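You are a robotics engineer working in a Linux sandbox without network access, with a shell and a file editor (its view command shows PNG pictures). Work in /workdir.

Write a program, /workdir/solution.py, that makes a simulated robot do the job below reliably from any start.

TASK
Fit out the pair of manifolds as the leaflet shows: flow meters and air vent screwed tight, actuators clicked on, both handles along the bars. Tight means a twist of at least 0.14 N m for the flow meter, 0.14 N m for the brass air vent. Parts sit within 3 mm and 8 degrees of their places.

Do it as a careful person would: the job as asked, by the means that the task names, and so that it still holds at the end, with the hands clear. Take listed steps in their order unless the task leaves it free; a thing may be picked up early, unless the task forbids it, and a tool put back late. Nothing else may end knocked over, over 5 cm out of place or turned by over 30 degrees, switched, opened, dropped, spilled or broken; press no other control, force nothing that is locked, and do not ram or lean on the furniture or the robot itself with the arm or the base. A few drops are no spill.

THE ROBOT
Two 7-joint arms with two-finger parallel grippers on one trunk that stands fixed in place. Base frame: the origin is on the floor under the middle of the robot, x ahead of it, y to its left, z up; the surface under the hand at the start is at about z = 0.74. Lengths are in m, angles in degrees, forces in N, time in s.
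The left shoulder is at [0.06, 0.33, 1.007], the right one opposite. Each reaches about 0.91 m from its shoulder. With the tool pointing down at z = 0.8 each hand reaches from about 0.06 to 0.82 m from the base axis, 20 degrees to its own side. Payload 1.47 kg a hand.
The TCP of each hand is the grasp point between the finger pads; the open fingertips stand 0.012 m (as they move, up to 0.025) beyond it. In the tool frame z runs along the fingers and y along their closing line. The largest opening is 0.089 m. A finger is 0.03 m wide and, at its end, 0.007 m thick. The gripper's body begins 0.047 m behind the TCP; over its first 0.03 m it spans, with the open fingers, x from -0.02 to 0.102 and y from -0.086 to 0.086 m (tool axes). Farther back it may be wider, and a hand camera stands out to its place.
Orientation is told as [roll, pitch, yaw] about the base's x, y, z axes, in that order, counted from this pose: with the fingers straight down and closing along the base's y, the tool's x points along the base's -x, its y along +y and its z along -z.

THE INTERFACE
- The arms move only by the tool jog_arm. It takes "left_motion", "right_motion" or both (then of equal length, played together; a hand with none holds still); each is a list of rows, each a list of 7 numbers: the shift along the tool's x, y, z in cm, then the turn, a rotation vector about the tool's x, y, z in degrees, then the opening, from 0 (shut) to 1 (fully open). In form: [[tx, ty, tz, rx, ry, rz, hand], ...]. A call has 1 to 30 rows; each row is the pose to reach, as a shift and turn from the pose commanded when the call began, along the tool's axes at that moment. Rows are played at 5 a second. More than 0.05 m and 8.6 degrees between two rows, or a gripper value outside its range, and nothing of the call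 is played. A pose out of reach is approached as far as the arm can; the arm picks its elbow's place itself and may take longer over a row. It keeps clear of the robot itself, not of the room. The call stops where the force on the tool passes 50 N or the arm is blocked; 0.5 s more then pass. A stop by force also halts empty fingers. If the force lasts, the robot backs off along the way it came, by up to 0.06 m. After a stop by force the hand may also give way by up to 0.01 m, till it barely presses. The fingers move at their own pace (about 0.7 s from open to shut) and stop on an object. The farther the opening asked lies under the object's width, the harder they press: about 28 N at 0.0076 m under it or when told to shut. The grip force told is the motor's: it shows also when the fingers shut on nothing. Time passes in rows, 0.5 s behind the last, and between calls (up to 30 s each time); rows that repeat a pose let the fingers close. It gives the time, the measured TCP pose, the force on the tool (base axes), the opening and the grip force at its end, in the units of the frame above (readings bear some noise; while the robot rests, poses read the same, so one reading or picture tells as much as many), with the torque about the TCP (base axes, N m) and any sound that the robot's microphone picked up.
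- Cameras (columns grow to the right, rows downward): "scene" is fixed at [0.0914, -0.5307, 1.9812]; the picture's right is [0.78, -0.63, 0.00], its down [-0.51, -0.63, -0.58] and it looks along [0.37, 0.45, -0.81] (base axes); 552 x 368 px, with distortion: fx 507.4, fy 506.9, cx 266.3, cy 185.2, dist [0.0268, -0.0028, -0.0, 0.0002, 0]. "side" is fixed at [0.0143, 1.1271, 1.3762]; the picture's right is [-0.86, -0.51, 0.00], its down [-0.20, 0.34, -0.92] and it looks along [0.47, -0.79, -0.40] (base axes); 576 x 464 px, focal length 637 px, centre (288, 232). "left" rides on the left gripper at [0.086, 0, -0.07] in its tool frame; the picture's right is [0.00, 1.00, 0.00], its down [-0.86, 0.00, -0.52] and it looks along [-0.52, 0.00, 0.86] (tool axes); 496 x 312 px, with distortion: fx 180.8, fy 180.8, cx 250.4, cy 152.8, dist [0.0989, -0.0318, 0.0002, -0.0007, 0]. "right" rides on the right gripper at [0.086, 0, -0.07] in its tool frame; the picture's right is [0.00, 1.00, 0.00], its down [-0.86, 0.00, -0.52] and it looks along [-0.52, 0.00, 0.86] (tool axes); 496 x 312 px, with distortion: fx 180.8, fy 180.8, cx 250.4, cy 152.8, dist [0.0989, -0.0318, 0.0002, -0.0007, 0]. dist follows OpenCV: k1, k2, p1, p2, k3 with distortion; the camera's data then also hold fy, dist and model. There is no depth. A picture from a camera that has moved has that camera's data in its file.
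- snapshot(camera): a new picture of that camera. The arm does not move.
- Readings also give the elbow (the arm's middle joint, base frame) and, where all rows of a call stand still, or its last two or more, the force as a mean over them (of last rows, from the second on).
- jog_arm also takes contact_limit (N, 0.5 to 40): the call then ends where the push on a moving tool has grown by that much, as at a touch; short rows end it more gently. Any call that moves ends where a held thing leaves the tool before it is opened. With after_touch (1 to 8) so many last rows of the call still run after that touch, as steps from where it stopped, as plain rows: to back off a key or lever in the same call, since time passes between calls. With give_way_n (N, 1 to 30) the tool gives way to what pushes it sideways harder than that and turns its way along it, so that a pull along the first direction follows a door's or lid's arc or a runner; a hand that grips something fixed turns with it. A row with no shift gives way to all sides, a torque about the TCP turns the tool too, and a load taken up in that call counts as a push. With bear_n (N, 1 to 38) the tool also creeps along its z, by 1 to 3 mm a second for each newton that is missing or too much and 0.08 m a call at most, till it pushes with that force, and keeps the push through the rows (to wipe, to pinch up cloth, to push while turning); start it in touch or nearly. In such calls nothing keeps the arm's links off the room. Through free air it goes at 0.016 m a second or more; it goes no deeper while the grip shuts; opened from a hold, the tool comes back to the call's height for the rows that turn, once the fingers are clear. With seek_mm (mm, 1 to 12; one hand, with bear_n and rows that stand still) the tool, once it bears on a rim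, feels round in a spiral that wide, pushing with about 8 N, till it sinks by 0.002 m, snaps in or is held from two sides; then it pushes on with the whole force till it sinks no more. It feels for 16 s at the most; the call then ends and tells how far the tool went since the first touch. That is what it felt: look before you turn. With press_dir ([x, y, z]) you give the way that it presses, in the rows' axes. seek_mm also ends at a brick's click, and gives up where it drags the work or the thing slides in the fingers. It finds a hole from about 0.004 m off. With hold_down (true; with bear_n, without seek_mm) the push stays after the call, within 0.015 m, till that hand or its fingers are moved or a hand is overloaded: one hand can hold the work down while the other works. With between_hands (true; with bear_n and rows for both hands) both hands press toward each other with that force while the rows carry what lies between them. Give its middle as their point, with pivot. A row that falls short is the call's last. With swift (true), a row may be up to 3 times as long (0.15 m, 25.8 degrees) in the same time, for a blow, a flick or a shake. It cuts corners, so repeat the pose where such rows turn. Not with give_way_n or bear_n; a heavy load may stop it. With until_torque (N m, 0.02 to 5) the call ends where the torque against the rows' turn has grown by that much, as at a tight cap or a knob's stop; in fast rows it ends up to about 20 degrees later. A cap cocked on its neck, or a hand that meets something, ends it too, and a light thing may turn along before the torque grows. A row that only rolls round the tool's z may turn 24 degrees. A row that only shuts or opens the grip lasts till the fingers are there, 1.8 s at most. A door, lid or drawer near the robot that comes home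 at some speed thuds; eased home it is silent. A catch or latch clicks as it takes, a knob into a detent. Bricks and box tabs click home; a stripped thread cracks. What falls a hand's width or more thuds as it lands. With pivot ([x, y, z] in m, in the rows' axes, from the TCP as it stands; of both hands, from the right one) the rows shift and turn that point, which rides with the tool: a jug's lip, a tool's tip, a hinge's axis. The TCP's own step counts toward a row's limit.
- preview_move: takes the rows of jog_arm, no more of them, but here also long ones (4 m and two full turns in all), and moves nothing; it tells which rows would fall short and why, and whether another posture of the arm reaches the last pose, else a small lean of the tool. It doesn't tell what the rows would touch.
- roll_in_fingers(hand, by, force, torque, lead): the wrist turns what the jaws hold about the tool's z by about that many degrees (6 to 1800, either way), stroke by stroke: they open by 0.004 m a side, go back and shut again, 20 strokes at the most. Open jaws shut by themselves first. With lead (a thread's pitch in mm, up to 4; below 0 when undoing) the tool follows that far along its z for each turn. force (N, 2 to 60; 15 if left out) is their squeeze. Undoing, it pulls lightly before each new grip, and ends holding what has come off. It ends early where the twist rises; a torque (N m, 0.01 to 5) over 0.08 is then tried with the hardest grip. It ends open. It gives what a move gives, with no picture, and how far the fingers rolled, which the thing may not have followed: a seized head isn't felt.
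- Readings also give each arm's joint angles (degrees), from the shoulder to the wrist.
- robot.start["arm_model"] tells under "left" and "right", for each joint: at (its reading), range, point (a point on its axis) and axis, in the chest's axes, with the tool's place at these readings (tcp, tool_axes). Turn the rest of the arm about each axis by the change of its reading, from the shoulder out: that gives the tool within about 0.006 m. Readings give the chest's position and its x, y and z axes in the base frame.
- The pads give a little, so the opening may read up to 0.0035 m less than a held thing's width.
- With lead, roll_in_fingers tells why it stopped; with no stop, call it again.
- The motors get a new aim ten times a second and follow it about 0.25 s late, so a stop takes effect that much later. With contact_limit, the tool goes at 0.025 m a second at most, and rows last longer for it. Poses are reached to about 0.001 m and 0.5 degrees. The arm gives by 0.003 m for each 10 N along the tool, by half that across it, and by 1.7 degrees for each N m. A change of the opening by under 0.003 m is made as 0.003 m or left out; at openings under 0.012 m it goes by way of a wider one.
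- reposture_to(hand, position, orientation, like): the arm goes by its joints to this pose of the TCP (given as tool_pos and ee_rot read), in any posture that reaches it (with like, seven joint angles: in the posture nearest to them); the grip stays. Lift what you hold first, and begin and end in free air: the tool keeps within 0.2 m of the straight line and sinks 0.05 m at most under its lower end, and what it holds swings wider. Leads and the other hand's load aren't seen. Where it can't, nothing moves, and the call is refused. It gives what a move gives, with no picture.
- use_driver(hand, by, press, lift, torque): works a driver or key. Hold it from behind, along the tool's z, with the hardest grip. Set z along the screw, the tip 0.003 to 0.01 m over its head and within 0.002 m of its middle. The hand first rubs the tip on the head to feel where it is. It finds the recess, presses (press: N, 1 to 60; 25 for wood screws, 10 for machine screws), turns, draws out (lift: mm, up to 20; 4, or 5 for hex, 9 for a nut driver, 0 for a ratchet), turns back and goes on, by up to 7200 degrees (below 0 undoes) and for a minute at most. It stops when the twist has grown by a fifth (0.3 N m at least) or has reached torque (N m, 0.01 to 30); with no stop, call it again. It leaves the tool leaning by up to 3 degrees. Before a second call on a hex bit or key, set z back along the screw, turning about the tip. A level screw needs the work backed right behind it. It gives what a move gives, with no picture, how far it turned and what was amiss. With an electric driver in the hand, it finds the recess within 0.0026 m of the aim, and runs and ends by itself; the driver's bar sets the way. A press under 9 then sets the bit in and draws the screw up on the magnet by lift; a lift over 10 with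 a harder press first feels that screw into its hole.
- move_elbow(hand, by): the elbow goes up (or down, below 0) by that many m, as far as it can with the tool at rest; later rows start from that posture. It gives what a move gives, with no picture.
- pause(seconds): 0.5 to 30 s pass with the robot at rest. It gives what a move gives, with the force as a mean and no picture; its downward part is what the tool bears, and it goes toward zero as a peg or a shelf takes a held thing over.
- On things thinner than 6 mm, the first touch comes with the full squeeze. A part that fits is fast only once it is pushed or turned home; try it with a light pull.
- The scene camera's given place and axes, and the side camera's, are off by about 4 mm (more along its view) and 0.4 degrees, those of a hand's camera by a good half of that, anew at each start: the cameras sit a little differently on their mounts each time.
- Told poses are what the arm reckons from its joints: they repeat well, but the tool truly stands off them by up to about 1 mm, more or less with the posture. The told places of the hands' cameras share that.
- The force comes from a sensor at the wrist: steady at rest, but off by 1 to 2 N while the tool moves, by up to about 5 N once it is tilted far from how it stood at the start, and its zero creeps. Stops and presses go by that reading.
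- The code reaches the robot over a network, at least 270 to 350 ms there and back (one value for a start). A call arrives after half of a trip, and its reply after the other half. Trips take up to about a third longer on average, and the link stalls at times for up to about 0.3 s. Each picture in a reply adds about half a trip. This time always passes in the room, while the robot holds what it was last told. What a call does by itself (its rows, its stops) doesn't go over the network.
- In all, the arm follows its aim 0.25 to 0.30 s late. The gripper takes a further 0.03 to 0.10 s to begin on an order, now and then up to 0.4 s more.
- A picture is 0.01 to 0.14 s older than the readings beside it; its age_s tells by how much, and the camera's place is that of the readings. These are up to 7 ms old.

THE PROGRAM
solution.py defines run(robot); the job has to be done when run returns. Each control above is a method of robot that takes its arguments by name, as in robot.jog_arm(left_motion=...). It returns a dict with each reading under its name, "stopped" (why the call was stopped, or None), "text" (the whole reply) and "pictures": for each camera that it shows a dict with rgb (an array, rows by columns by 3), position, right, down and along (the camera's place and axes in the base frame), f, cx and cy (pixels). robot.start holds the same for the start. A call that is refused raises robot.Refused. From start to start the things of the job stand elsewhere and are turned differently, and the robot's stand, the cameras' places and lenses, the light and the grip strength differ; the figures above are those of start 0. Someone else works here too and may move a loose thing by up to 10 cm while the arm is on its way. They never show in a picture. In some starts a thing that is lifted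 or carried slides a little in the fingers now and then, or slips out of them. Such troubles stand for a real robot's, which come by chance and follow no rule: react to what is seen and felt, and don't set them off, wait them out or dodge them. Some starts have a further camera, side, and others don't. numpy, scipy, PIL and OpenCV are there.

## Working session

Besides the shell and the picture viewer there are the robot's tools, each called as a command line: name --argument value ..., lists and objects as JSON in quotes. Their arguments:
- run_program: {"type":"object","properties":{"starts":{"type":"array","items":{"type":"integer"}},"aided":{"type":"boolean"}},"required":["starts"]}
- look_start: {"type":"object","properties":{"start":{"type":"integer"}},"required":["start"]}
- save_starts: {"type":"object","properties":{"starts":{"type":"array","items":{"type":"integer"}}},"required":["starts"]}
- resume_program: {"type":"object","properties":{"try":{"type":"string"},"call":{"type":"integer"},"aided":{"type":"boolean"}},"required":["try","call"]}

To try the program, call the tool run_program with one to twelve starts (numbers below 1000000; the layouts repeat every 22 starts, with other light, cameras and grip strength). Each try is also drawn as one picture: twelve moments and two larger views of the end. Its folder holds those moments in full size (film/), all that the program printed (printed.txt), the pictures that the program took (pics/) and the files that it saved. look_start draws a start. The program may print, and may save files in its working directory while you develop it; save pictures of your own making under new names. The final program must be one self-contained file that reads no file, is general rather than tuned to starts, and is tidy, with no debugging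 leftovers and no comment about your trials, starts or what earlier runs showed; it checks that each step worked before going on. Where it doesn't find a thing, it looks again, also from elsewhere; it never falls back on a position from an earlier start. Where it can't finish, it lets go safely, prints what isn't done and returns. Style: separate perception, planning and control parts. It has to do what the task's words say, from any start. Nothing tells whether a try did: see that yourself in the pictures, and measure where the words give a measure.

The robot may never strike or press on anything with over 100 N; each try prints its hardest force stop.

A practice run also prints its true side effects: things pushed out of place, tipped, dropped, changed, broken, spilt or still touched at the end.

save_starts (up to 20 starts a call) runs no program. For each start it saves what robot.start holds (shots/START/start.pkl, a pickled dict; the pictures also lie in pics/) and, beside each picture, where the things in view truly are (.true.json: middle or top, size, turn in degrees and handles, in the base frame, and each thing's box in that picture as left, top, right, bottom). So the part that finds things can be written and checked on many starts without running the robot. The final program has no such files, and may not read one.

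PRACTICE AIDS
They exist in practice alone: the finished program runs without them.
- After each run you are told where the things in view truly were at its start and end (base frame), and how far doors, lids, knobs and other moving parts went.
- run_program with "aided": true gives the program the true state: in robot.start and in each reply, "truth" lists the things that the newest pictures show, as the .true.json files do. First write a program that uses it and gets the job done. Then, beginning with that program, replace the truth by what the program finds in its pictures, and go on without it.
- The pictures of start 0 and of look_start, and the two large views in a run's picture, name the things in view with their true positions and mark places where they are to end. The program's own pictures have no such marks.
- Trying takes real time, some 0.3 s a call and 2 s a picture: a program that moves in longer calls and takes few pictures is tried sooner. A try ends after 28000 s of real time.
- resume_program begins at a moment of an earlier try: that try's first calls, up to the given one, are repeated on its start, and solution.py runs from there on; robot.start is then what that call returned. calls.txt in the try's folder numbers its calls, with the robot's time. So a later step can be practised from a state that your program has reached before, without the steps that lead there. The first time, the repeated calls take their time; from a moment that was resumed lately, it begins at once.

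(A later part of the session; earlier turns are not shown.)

```bash
cd /workdir; df -h . | tail -1; cat runs/0*/printed.txt | grep -oE "\| [^|]{8,} \|.*|(stopped|heard|The |the )[^|]{10,}" | sed -E 's/[0-9]+(\.[0-9]+)?/N/g' | cut -c1-260 | sort | uniq -c | sort -rn | head -30; tail -32 runs/011_start0/printed.txt | cut -c1-220; ls runs/011_start0/pics | head; head -5 runs/011_start0/calls.txt | cut -c1-300
```

```text
/dev/vda        252G  2.0G   80G   3% /
    142 the tool's z of: [N, -N]
     94 the hardest at N N
      7 the arm can: row N (row N: the arm is stretched; short by N m and N degrees)
      4 the arm can: row N (row N: joint N at its end (N is at the shoulder); short by N m and N degrees)
      4 stopped in row N (left hand): the force on the tool changed by as much as was asked; the commanded pose now lies on the row's line, as far along as the tool got
      3 the right forearm leant on something, up to N N
      3 the left forearm leant on something, up to N N
      3 stopped in row N (right hand): the arm was blocked (forearm on something outside); the commanded pose is now the measured one
      3 stopped in row N (left hand): the arm was blocked (forearm on something outside); the commanded pose is now the measured one
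      2 the hardest at N N stopped in row N (right hand): the force on the tool changed by as much as was asked; the commanded pose now lies on the row's line, as far along as the tool got
      2 the hardest at N N stopped in row N (left hand): the force on the tool changed by as much as was asked; the commanded pose now lies on the row's line, as far along as the tool got
      2 stopped in row N (right hand): the force on the tool changed by as much as was asked; the commanded pose now lies on the row's line, as far along as the tool got
      1 | stopped in row N (right hand): the torque grew by the amount asked; the commanded pose is now the measured one | stopped in row N (right hand): the torque grew by the amount asked; the commanded pose is now the measured one
      1 | stopped in row N (right hand): the force on the tool changed by as much as was asked; the commanded pose now lies on the row's line, as far along as the tool got | right joints allow a turn about the tool's z of: [N, -N] stopped in row N (right hand): the fo
      1 the hardest at N N stopped in row N (right hand): the held thing left the tool; the commanded pose is now the measured one
      1 the hardest at N N stopped in row N (right hand): the force on the tool passed its limit at N N (the readings are from after the stop); the commanded pose is now the measured one
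      1 the hardest at N N stopped in row N (left hand): the force on the tool passed its limit at N N (the readings are from after the stop); the commanded pose is now the measured one
      1 the hardest at N N fingers rolled: N strokes: N stopped: the grip shut on nothing
      1 stopped: the grip shut on nothing N
      1 stopped in row N (right hand): the torque grew by the amount asked; the commanded pose is now the measured one
      1 stopped in row N (left hand): the held thing left the tool; the commanded pose is now the measured one
      1 heard: snap stops so far: N, the hardest at N N
pull     n111 [606.4 114.6 864.5] F [-1.5, 1.3, 13.5] T [0.1, 0.04, -0.01] o 0.0417 stops so far: 1, the hardest at 52 N
pull     n112 [606.4 114.6 864.5] F [0.2, 0.4, 10.2] T [0.12, 0.0, -0.01] o 0.0417 stops so far: 1, the hardest at 52 N
pull     n113 [606.4 114.6 864.5] F [1.9, -0.1, 7.2] T [0.07, -0.05, -0.01] o 0.0417 stops so far: 1, the hardest at 52 N
pull     n114 [606.4 114.6 864.5] F [3.4, -1.0, 4.1] T [0.07, -0.13, -0.01] o 0.0417 stops so far: 1, the hardest at 52 N
pull     n115 [606.4 114.6 864.5] F [5.1, -1.9, 0.8] T [0.08, -0.17, -0.01] o 0.0417 stops so far: 1, the hardest at 52 N
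pull     n116 [606.4 114.6 864.5] F [6.8, -2.5, -2.3] T [0.05, -0.2, -0.01] o 0.0417 stops so far: 1, the hardest at 52 N
pull     n117 [606.4 114.6 864.5] F [8.5, -3.3, -5.5] T [0.03, -0.26, -0.01] o 0.0417 stops so far: 1, the hardest at 52 N
pull     n118 [606.4 114.6 864.5] F [10.2, -4.0, -8.8] T [0.01, -0.3, 0.01] o 0.0417 stops so far: 1, the hardest at 52 N
   truth {'name': 'valve actuator', 'centre': [0.605, 0.115, 0.849], 'yaw': -102.0, 'tilt': 0, 'foot_top_z': [0.823, 0.875]}
touch    n126 [704.6 114.7 894.8] F [0.0, -0.2, 0.6] T [0.05, 0.01, 0.0] o 0.0275 stops so far: 1, the hardest at 52 N stopped in row 3 (left hand): the force on the tool changed by as much as was asked; the commanded po
step     n127 [705.  114.5 894.7] F [-1.0, 0.0, 4.1] T [0.09, 0.02, 0.0] o 0.0275 stops so far: 1, the hardest at 52 N
step     n128 [706.1 114.2 894.8] F [-1.4, 0.3, 7.3] T [0.08, 0.02, 0.0] o 0.0275 stops so far: 1, the hardest at 52 N
step     n129 [706.1 114.3 894.7] F [-2.8, 0.4, 11.0] T [0.1, 0.04, 0.01] o 0.0275 stops so far: 1, the hardest at 52 N
step     n130 [706.  114.1 894.6] F [-3.2, 1.4, 14.3] T [0.15, 0.05, -0.01] o 0.0281 stops so far: 1, the hardest at 52 N
step     n131 [706.5 115.1 895.1] F [-4.8, 2.4, 18.0] T [0.18, 0.18, 0.01] o 0.0248 stops so far: 1, the hardest at 52 N
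step     n132 [706.5 115.1 895. ] F [-7.2, 2.9, 21.9] T [0.21, 0.23, 0.02] o 0.0248 stops so far: 1, the hardest at 52 N
step     n133 [706.4 115.1 895. ] F [-9.0, 3.4, 25.7] T [0.26, 0.28, 0.02] o 0.0248 stops so far: 1, the hardest at 52 N
step     n134 [706.4 115.1 895. ] F [-11.0, 4.3, 29.5] T [0.25, 0.33, 0.02] o 0.0248 stops so far: 1, the hardest at 52 N
step     n135 [706.4 115.1 894.9] F [-12.9, 4.9, 33.1] T [0.29, 0.4, 0.01] o 0.0248 stops so far: 1, the hardest at 52 N
step     n136 [706.4 115.1 894.9] F [-15.0, 5.6, 36.9] T [0.33, 0.44, 0.01] o 0.0248 stops so far: 1, the hardest at 52 N
step     n137 [706.4 115.1 894.9] F [-15.9, 6.9, 40.3] T [0.36, 0.51, -0.01] o 0.0248 stops so far: 1, the hardest at 52 N
step     n138 [706.4 115.1 894.8] F [-18.8, 7.1, 44.2] T [0.39, 0.59, 0.01] o 0.0248 stops so far: 1, the hardest at 52 N
step     n139 [706.5 115.1 895.2] F [-3.1, 0.5, 3.3] T [0.08, 0.09, -0.01] o 0.0248 stops so far: 2, the hardest at 52 N stopped in row 1 (left hand): the force on the tool passed its limit at 52 N (the readings are from
step     n140 [706.5 115.1 895.2] F [-5.1, 1.1, 6.8] T [0.1, 0.16, 0.0] o 0.0248 stops so far: 2, the hardest at 52 N
   truth {'name': 'red lock ring', 'centre': [0.706, 0.115, 0.863], 'yaw': -50.0, 'tilt': 0, 'foot_top_z': [0.855, 0.87]}
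grip     n146 [705.2 115.8 883.7] F [0.2, -0.2, 0.1] T [0.03, 0.02, 0.0] o 0.0332 stops so far: 2, the hardest at 52 N
pull     n147 [704.9 116.  884.3] F [0.1, -0.1, 0.1] T [0.02, 0.02, 0.0] o 0.0332 stops so far: 2, the hardest at 52 N
pull     n148 [705.  116.  885.3] F [0.1, -0.1, 0.1] T [0.02, 0.01, 0.0] o 0.0332 stops so far: 2, the hardest at 52 N
pull     n149 [705.3 116.  886.4] F [0.1, -0.1, -0.1] T [0.01, 0.01, 0.0] o 0.0332 stops so far: 2, the hardest at 52 N
pull     n150 [705.1 115.9 887.2] F [0.1, 0.2, -0.1] T [-0.03, 0.01, -0.01] o 0.0332 stops so far: 2, the hardest at 52 N
pull     n151 [705.3 115.7 888.4] F [0.0, 0.1, 0.0] T [-0.02, 0.0, -0.01] o 0.0332 stops so far: 2, the hardest at 52 N
   truth {'name': 'red lock ring', 'centre': [0.705, 0.116, 0.867], 'yaw': -48.0, 'tilt': 0, 'foot_top_z': [0.86, 0.875]}
461_right.json
461_right.png
473_right.json
473_right.png
485_right.json
485_right.png
517_right.json
517_right.png
530_left.json
530_left.png
1 3.3 s reposture_to
2 6.9 s reposture_to
3 8.8 s jog_arm
4 10.2 s jog_arm
5 11.2 s jog_arm
```

```bash
cd /workdir; head -62 runs/011_start0/printed.txt | tail -50 | cut -c1-150; sed -n 1,52p dev/e8.py | cut -c1-200 | head -40
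```

```text
step     n15 [ 708.4 -122.8  887.8] F [-11.3, -3.8, 28.0] T [-0.3, 0.75, 0.03] o 0.0248 stops so far: 1, the hardest at 52 N
step     n16 [ 708.3 -122.8  887.9] F [-11.5, -3.4, 31.3] T [-0.33, 0.79, 0.02] o 0.0248 stops so far: 1, the hardest at 52 N
step     n17 [ 708.3 -122.7  887.8] F [-12.9, -3.8, 34.7] T [-0.38, 0.88, 0.01] o 0.0248 stops so far: 1, the hardest at 52 N
   truth {'name': 'red thermometer', 'centre': [0.706, -0.124, 0.848], 'yaw': -91.0, 'tilt': 0, 'foot_top_z': [0.834, 0.862]}
up       n19 [ 708.5 -123.5  909.6] F [0.2, 0.1, 0.2] T [-0.02, 0.01, 0.03] o 0.0264 stops so far: 1, the hardest at 52 N stopped in row 5 (right hand
grip     n23 [ 705.  -123.9  875.2] F [0.5, -0.1, 0.5] T [0.0, 0.06, 0.0] o 0.042 stops so far: 1, the hardest at 52 N
pull     n24 [ 704.7 -124.1  876. ] F [0.2, -0.1, 0.0] T [0.02, 0.03, 0.01] o 0.042 stops so far: 1, the hardest at 52 N
pull     n25 [ 704.8 -124.   876.9] F [0.3, 0.2, 0.0] T [-0.03, 0.04, 0.02] o 0.042 stops so far: 1, the hardest at 52 N
pull     n26 [ 705.  -124.2  878. ] F [0.3, -0.2, -0.2] T [0.02, 0.03, 0.02] o 0.042 stops so far: 1, the hardest at 52 N
pull     n27 [ 705.1 -124.1  878.9] F [0.2, 0.0, -0.2] T [0.0, 0.02, 0.01] o 0.042 stops so far: 1, the hardest at 52 N
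pull     n28 [ 704.9 -124.1  880.1] F [0.4, 0.0, -0.6] T [0.0, 0.05, 0.02] o 0.042 stops so far: 1, the hardest at 52 N
   truth {'name': 'red thermometer', 'centre': [0.706, -0.124, 0.853], 'yaw': -91.0, 'tilt': 0, 'foot_top_z': [0.839, 0.867]}
at       n36 [ 739.4 -312.4  805.4] F [0.5, 0.2, 0.2] T [-0.02, 0.06, 0.01] o 0.0476 stops so far: 1, the hardest at 52 N
grip     n37 [ 739.4 -312.2  805.4] F [0.5, 0.9, 0.1] T [-0.02, 0.05, 0.01] o 0.0316 stops so far: 1, the hardest at 52 N
lift     n39 [ 738.6 -312.2  969.4] F [0.3, -0.1, -1.1] T [0.01, 0.03, 0.02] o 0.0316 stops so far: 1, the hardest at 52 N
over     n43 [ 705.4 -185.4  905.5] F [0.6, 0.1, -1.1] T [-0.02, 0.07, 0.03] o 0.0316 stops so far: 1, the hardest at 52 N
touch    n44 [ 705.  -185.   902.3] F [0.7, 0.2, 0.2] T [-0.05, 0.05, 0.03] o 0.0316 stops so far: 1, the hardest at 52 N stopped in row 4 (right hand
step     n45 [ 705.  -185.   902.3] F [0.1, 0.0, 1.9] T [-0.05, 0.09, 0.02] o 0.0316 stops so far: 1, the hardest at 52 N
step     n46 [ 705.  -185.   902.3] F [0.0, 0.0, 3.9] T [-0.05, 0.11, 0.02] o 0.0316 stops so far: 1, the hardest at 52 N
step     n47 [ 705.  -185.   902.3] F [-0.6, -0.1, 5.1] T [-0.08, 0.15, 0.02] o 0.0316 stops so far: 1, the hardest at 52 N
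pull     n48 [ 705.1 -185.   902.3] F [0.5, 0.1, 2.7] T [-0.05, 0.1, 0.02] o 0.0316 stops so far: 1, the hardest at 52 N
pull     n49 [ 704.8 -185.1  902.3] F [0.4, 0.2, -0.8] T [-0.03, 0.04, 0.02] o 0.0316 stops so far: 1, the hardest at 52 N
pull     n50 [ 705.1 -184.9  905.3] F [0.5, 0.0, -0.9] T [0.0, 0.06, 0.02] o 0.0316 stops so far: 1, the hardest at 52 N
pull     n51 [ 705.2 -185.3  907.2] F [0.3, 0.0, -1.0] T [0.0, 0.03, 0.02] o 0.0316 stops so far: 1, the hardest at 52 N
touch    n52 [ 705.4 -184.9  902.4] F [0.5, 0.2, 0.4] T [-0.03, 0.07, 0.02] o 0.0316 stops so far: 1, the hardest at 52 N stopped in row 5 (right hand
spin     n53 [ 705.5 -185.1  902.4] F [0.3, -0.2, 2.2] T [-0.08, 0.02, 0.02] o 0.0316 stops so far: 1, the hardest at 52 N
pull     n54 [ 705.1 -185.   902.4] F [0.1, 0.1, -0.7] T [-0.04, 0.02, 0.02] o 0.0316 stops so far: 1, the hardest at 52 N
pull     n55 [ 705.2 -185.3  905.9] F [0.3, 0.2, -1.3] T [-0.04, 0.03, 0.03] o 0.0316 stops so far: 1, the hardest at 52 N
pull     n56 [ 705.2 -185.1  907.2] F [0.3, 0.3, -0.9] T [-0.05, 0.04, 0.03] o 0.0316 stops so far: 1, the hardest at 52 N
pull     n57 [ 705.1 -185.3  909. ] F [0.5, 0.3, -0.9] T [-0.04, 0.06, 0.02] o 0.0316 stops so far: 1, the hardest at 52 N
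back     n58 [ 705.2 -184.6  902. ] F [0.0, -0.3, 0.4] T [-0.06, -0.02, 0.03] o 0.0316 stops so far: 1, the hardest at 52 N
roll     n59 [ 705.4 -184.2  899.3] F [0.2, 0.4, 0.2] T [-0.06, 0.03, 0.02] o 0.0 stops so far: 1, the hardest at 52 N fingers rolled: 110.0 strokes: 
stopped: the grip shut on nothing 641.6
grip     n60 [ 705.4 -184.2  899.3] F [0.3, 0.3, 0.1] T [-0.06, 0.05, 0.02] o 0.0 stops so far: 1, the hardest at 52 N
inch     n61 [ 705.4 -184.1  899.3] F [0.5, 0.4, 0.1] T [-0.05, 0.07, 0.02] o 0.0 stops so far: 1, the hardest at 52 N
inch     n62 [ 705.4 -184.1  899.3] F [0.5, 0.3, 0.3] T [-0.04, 0.08, 0.02] o 0.0 stops so far: 1, the hardest at 52 N
inch     n63 [ 705.4 -184.1  899.2] F [0.3, 0.5, -0.2] T [-0.08, 0.04, 0.01] o 0.0 stops so far: 1, the hardest at 52 N
inch     n64 [ 705.4 -184.1  899.2] F [0.1, 0.4, 0.0] T [-0.05, 0.01, 0.02] o 0.0 stops so far: 1, the hardest at 52 N
inch     n65 [ 705.4 -184.2  899.2] F [0.2, 0.3, 0.3] T [-0.03, 0.02, 0.02] o 0.0 stops so far: 1, the hardest at 52 N
inch     n66 [ 705.4 -184.3  899.2] F [0.4, 0.5, 0.2] T [-0.06, 0.06, 0.02] o 0.0 stops so far: 1, the hardest at 52 N
inch     n67 [ 705.4 -184.2  899.2] F [0.2, 0.4, -0.1] T [-0.05, 0.03, 0.01] o 0.0 stops so far: 1, the hardest at 52 N
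inch     n68 [ 705.4 -184.   899.2] F [0.2, 0.5, 0.2] T [-0.07, 0.02, 0.01] o 0.0 stops so far: 1, the hardest at 52 N
at       n76 [470.5 194.5 785.6] F [0.0, -0.2, 0.3] T [0.05, -0.01, 0.0] o 0.0576 stops so far: 1, the hardest at 52 N
grip     n77 [470.6 194.6 785.9] F [0.0, -0.2, 0.2] T [0.04, 0.0, 0.0] o 0.0411 stops so far: 1, the hardest at 52 N
lift     n79 [471.5 195.5 970.5] F [-0.1, -0.1, -0.5] T [0.02, -0.02, -0.01] o 0.0411 stops so far: 1, the hardest at 52 N
over     n82 [604.4 115.5 885.1] F [0.1, 0.0, -0.3] T [0.01, 0.01, -0.01] o 0.0411 stops so far: 1, the hardest at 52 N
   truth {'name': 'valve actuator', 'centre': [0.605, 0.115, 0.865], 'yaw': -103.0, 'tilt': 0, 'foot_top_z': [0.839, 0.891]}
touch    n84 [604.1 115.4 870.2] F [0.1, -0.2, 0.8] T [-0.01, 0.02, -0.01] o 0.0411 stops so far: 1, the hardest at 52 N stopped in row 9 (left hand):
   truth {'name': 'valve actuator', 'centre': [0.605, 0.115, 0.85], 'yaw': -103.0, 'tilt': 1, 'foot_top_z': [0.824, 0.877]}
step     n86 [604.2 115.4 870.2] F [-0.1, 0.1, 2.4] T [0.01, 0.05, -0.01] o 0.0411 stops so far: 1, the hardest at 52 N
def still(b,h,n,**kw):
    return b.call('jog_arm',**{h+'_motion':[[0,0,0,0,0,0,b.grip[h]]]*n},**kw)
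def down(b,h): return [float(x) for x in b.R(h).T@np.array([0,0,-1.0])]
def run(robot):
    b = Rob(robot); h='right'
    # thermometer: press on top, then pull
    T=np.r_[M0[:2]+[0.05,-0.15],0.862]; R=leanR(0,0)
    b.go(h,T+[0,0,0.05],R,g=0.3); settle(b,h,T+[0,0,0.03],R,1); shift(b,h,[0,0,-0.01],n=5,contact_limit=3); slog(b,h,'touch')
    still(b,h,30,bear_n=38,press_dir=down(b,h)); slog(b,h,'bear'); b.call('pause',seconds=0.5); slog(b,h,'pause'); probe(b,h,12,46,0.003); truth(b,'red thermometer',T,h)
    shift(b,h,[0,0,0.05],n=5); slog(b,h,'up'); grip(b,h,0.056); settle(b,h,T+[0,0,0.012],R,2); grip(b,h,0); slog(b,h,'grip')
    for k in range(5): shift(b,h,[0,0,0.001]); slog(b,h,'pull')
    truth(b,'red thermometer',T,h)
    shift(b,h,[0,0,-0.008],n=4,contact_limit=3); grip(b,h,0.056); shift(b,h,[0,0,0.1],n=4)
    # vent
    bl=np.array([0.673,-0.269]); rd=np.array([0.665,-0.339]); u=(rd-bl)/0.07; v=np.array([-u[1],u[0]])
    d=pick(b,h,(bl+rd)/2+v*0.07,0.78,0.032,0,0); b.shot(h,'vent')
    P=np.r_[M0[:2]+[0.05,-0.21],0.846]; p=P-[0,0,0.7505]+R@d
    b.go(h,[*p[:2],0.98],R); settle(b,h,p+[0,0,0.004],R,2); slog(b,h,'over'); shift(b,h,[0,0,-0.012],n=6,contact_limit=3); slog(b,h,'touch')
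    probe(b,h,3)
    for k in range(4): shift(b,h,[0,0,0.002]); slog(b,h,'pull')
    shift(b,h,[0,0,-0.012],n=6,contact_limit=3); slog(b,h,'touch')
    spin(b,h,45,dz=0.001); slog(b,h,'spin')
    for k in range(4): shift(b,h,[0,0,0.002]); slog(b,h,'pull')
    shift(b,h,[0,0,-0.008]); slog(b,h,'back')
    for k in range(3):
        o=b.call('roll_in_fingers',hand=h,by=1500,force=20,torque=0.22,lead=1.8); slog(b,h,'roll'); print(o['text'].split('\n')[-1],b.last['time'])
        if 'tw' in o['text'] or o['stopped']: break
    b.grip[h]=0.5
    grip(b,h,0); slog(b,h,'grip')
    for k in range(8): spin(b,h,2); slog(b,h,'inch')
    grip(b,h,0.045); shift(b,h,[0,0,0.08],n=4); b.shot(h,'vent_end'); home(b,h)
    # actuator
    h='left'
    d=pick(b,h,[0.471,0.195],0.762,0.041,-20,0); R=leanR(-20,0)
    S=np.r_[M0[:2]+[-0.05,0.09],0.817]; p=S-[0,0,0.74]+R@d
    b.go(h,[*p[:2],0.97],R); settle(b,h,p+[0,0,0.022],R,2); slog(b,h,'over'); truth(b,'valve actuator',S,h)
    shift(b,h,[0,0,-0.025],n=12,contact_limit=3); slog(b,h,'touch'); truth(b,'valve actuator',S,h)
    probe(b,h,18,36,0.0015); truth(b,'valve actuator',S,h)
    b.go(h,b.pos(h)); 
    for k in range(16):
```

```bash
cd /workdir; ls; ls dev dev/src; wc -l dev/src/*; cat dev/src/00_head.py dev/src/10_solids.py
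```

```text
dev
pics
runs
shots
solution.py
start0
v
dev:
base.py
cam.py
e1.py
e2.py
e3.py
e4.py
e5.py
e6.py
e7.py
e8.py
e9.py
lib.py
mont.py
src
x.py

dev/src:
00_head.py
10_solids.py
15_models.py
20_view.py
25_manifold.py
30_sketch.py
35_scene.py
   86 dev/src/00_head.py
  158 dev/src/10_solids.py
  128 dev/src/15_models.py
  180 dev/src/20_view.py
   81 dev/src/25_manifold.py
  128 dev/src/30_sketch.py
  140 dev/src/35_scene.py
  901 total
"""Fit out a pair of heating manifolds as their leaflet shows.

The file has five parts: shapes (what the things look like), perception,
planning, control and the job itself. Lengths are in metres and angles in
degrees unless a name says otherwise.
"""
from dataclasses import dataclass, field, replace
from functools import cached_property, lru_cache
from itertools import product

import cv2
import numpy as np
from scipy.ndimage import map_coordinates
from scipy.optimize import least_squares
from scipy.spatial.transform import Rotation

MM = 0.001
TABLE_Z = 0.74
UP = np.array([0.0, 0.0, 1.0])
TOOL_DOWN = np.diag([-1.0, 1.0, -1.0])


def turn(axis, degrees):
    """Rotation matrix about a coordinate axis."""
    return Rotation.from_euler(axis, degrees, degrees=True).as_matrix()


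def turn_about(vector):
    """Rotation matrix of a rotation vector."""
    return Rotation.from_rotvec(vector, degrees=True).as_matrix()


def turn_vector(matrix):
    return Rotation.from_matrix(matrix).as_rotvec(degrees=True)


def wrap(degrees, period=360.0):
    """The equivalent angle that lies nearest to zero."""
    return (degrees + period / 2) % period - period / 2


def bearing(vector):
    """Direction of a vector seen from above."""
    return float(np.degrees(np.arctan2(vector[1], vector[0])))


@dataclass(frozen=True)
class Pose:
    """A rigid placement: an origin and a matrix whose columns are the axes."""
    at: np.ndarray
    axes: np.ndarray = field(default_factory=lambda: np.eye(3))

    @staticmethod
    def upright(x, y, z, yaw=0.0):
        return Pose(np.array([x, y, z], float), turn("z", yaw))

    def apply(self, points):
        return np.asarray(points) @ self.axes.T + self.at

    def local(self, points):
        return (np.asarray(points) - self.at) @ self.axes

    def __matmul__(self, other):
        return Pose(self.apply(other.at), self.axes @ other.axes)

    def inverse(self):
        return Pose(-self.at @ self.axes, self.axes.T)

    def moved(self, shift):
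        return Pose(self.at + np.asarray(shift), self.axes)

    def spun(self, rotation, about):
        """This pose after a rotation about a point, both in the outer frame."""
        return Pose(about + rotation @ (self.at - about), rotation @ self.axes)

    @property
    def yaw(self):
        return bearing(self.axes[:, 0])

    @property
    def tilt(self):
        return float(np.degrees(np.arccos(np.clip(self.axes[2, 2], -1, 1))))


ORIGIN = Pose(np.zeros(3))


# ======================================================================
# Shapes
# ======================================================================

CORNERS = np.array(list(product((-1.0, 1.0), repeat=3)))


def slab_span(origin, direction, half):
    """Ray parameters between which a coordinate lies within half of zero."""
    direction = np.where(np.abs(direction) < 1e-12, 1e-12, direction)
    a, b = (-half - origin) / direction, (half - origin) / direction
    return np.minimum(a, b), np.maximum(a, b)


def circle_span(origin, directions, radius):
    """Ray parameters between which rays are within radius of the z axis."""
    a = (directions[:, :2] ** 2).sum(1) + 1e-18
    b = directions[:, :2] @ origin[:2]
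    disc = b * b - a * (origin[:2] @ origin[:2] - radius ** 2)
    root = np.sqrt(np.maximum(disc, 0))
    return (np.where(disc > 0, (-b - root) / a, np.inf),
            np.where(disc > 0, (-b + root) / a, -np.inf))


def circle(radius, z, step):
    angle = np.linspace(0, 2 * np.pi, max(8, int(2 * np.pi * radius / step)), endpoint=False)
    return np.c_[radius * np.cos(angle), radius * np.sin(angle), np.full_like(angle, z)]


class Tube:
    """A cylinder along z, possibly bored. Sizes are given in millimetres.

    edges names the outlines that are crisp enough to measure by: t for the
    top rim, b for the bottom rim, s for the sides and i for the bore's rim.
    """

    def __init__(self, radius, z0, z1, colour, edges="", bore=0.0, at=(0, 0)):
        self.half = np.array([radius, radius, (z1 - z0) / 2]) * MM
        self.pose = Pose(np.array([at[0], at[1], (z0 + z1) / 2]) * MM)
        self.bore, self.colour, self.edges = bore * MM, colour, edges

    def first_hit(self, origin, directions, grow=0.0):
        origin = origin - self.pose.at
        near, far = slab_span(origin[2], directions[:, 2], self.half[2] + grow)
        enter, leave = circle_span(origin, directions, self.half[0] + grow)
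        near, far = np.maximum(near, enter), np.minimum(far, leave)
        if self.bore:
            enter, leave = circle_span(origin, directions, self.bore - grow)
            near = np.where((enter <= near) & (near < leave), leave, near)
        return np.where((near < far) & (far > 0), near, np.inf)

    def distance(self, points):
        points = points - self.pose.at
        out = np.hypot(points[..., 0], points[..., 1]) - self.half[0]
        up = np.abs(points[..., 2]) - self.half[2]
        return np.hypot(np.maximum(out, 0), np.maximum(up, 0)) + np.minimum(np.maximum(out, up), 0)

    def outline(self, eye, step):
        """Points on the measurable outlines and the outlines' directions there."""
        radius, _, top = self.half
        points, tangents = [np.zeros((0, 3))], [np.zeros((0, 3))]
        for key, size, z in (("t", radius, top), ("b", radius, -top), ("i", self.bore, top)):
            if key in self.edges:
                points.append(circle(size, z, step))
                tangents.append(np.cross(UP, points[-1]) / size)
        eye = eye - self.pose.at
        away = np.hypot(eye[0], eye[1])
        if "s" in self.edges and away > radius * 1.2:
            z = np.arange(step / 2 - top, top, step)
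            for side in (-1, 1):
                angle = np.arctan2(eye[1], eye[0]) + side * np.arccos(radius / away)
                points.append(np.c_[np.tile(radius * np.array([np.cos(angle), np.sin(angle)]), (len(z), 1)), z])
                tangents.append(np.tile(UP, (len(z), 1)))
        return np.vstack(points) + self.pose.at, np.vstack(tangents)

    def surface(self, step):
        """Points that cover the wall."""
        radius, _, top = self.half
        levels = np.linspace(-top, top, int(np.ceil(2 * top / step)) + 1)
        return np.vstack([circle(radius, z, step) for z in levels]) + self.pose.at


class Box:
    """A box between limits given in millimetres, pitched about its middle.

    edges is t to measure by the top face's outline and a for all edges.
    """

    def __init__(self, xs, ys, zs, colour, edges="", pitch=0.0):
        limits = np.sort(np.array([xs, ys, zs], float), axis=1) * MM
        self.half = (limits[:, 1] - limits[:, 0]) / 2
        self.pose = Pose(limits.mean(1), turn("y", pitch))
        self.colour, self.edges = colour, edges

    def first_hit(self, origin, directions, grow=0.0):
        near, far = slab_span(self.pose.local(origin), directions @ self.pose.axes, self.half + grow)
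        near, far = near.max(1), far.min(1)
        return np.where((near < far) & (far > 0), near, np.inf)

    def distance(self, points):
        out = np.abs(self.pose.local(points)) - self.half
        return np.linalg.norm(np.maximum(out, 0), axis=-1) + np.minimum(out.max(-1), 0)

    def outline(self, eye, step):
        """Points on the measurable edges and the edges' directions there."""
        points, tangents = [np.zeros((0, 3))], [np.zeros((0, 3))]
        for axis, signs in product(range(3), product((-1.0, 1.0), repeat=2)):
            middle = np.insert(signs, axis, 0) * self.half
            if self.edges == "a" or middle[2] > 0:
                count = max(1, int(2 * self.half[axis] / step))
                run = ((np.arange(count) + 0.5) / count * 2 - 1) * self.half[axis]
                points.append(middle + np.outer(run, np.eye(3)[axis]))
                tangents.append(np.tile(np.eye(3)[axis], (count, 1)))
        return self.pose.apply(np.vstack(points)), np.vstack(tangents) @ self.pose.axes.T

    def surface(self, step):
        """Points that cover the faces."""
        runs = [np.linspace(-h, h, int(np.ceil(2 * h / step)) + 1) for h in self.half]
        grid = np.stack(np.meshgrid(*runs, indexing="ij"), -1).reshape(-1, 3)
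        return self.pose.apply(grid[(np.abs(grid) >= self.half - 1e-9).any(1)])


@dataclass(frozen=True)
class Body:
    """Solids at a pose."""
    solids: list
    pose: Pose

    def hits(self, eye, directions, grow=0.0):
        """For each solid and ray, the ray parameter of the first hit."""
        eye, directions = self.pose.local(eye), directions @ self.pose.axes
        return np.array([solid.first_hit(eye, directions, grow) for solid in self.solids])

    def hides(self, eye, points, grow):
        return (self.hits(eye, points - eye, grow) < 1).any(0)

    def distance(self, points):
        points = self.pose.local(points)
        return np.min([solid.distance(points) for solid in self.solids], axis=0)

    def outline(self, eye, step):
        """Unhidden outline points and their directions, in the body's frame."""
        parts = [solid.outline(self.pose.local(eye), step) for solid in self.solids if solid.edges]
        points, tangents = (np.vstack(column) for column in zip(*parts))
        seen = ~self.hides(eye, self.pose.apply(points), -0.3 * MM)
        return points[seen], tangents[seen]

    def corners(self):
        """The corners of boxes round the solids."""
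        return self.pose.apply(np.vstack([solid.pose.apply(CORNERS * solid.half) for solid in self.solids]))

    def surface(self, step):
        return self.pose.apply(np.vstack([solid.surface(step) for solid in self.solids]))

    def pieces(self):
        return [Body([solid], self.pose) for solid in self.solids]
```

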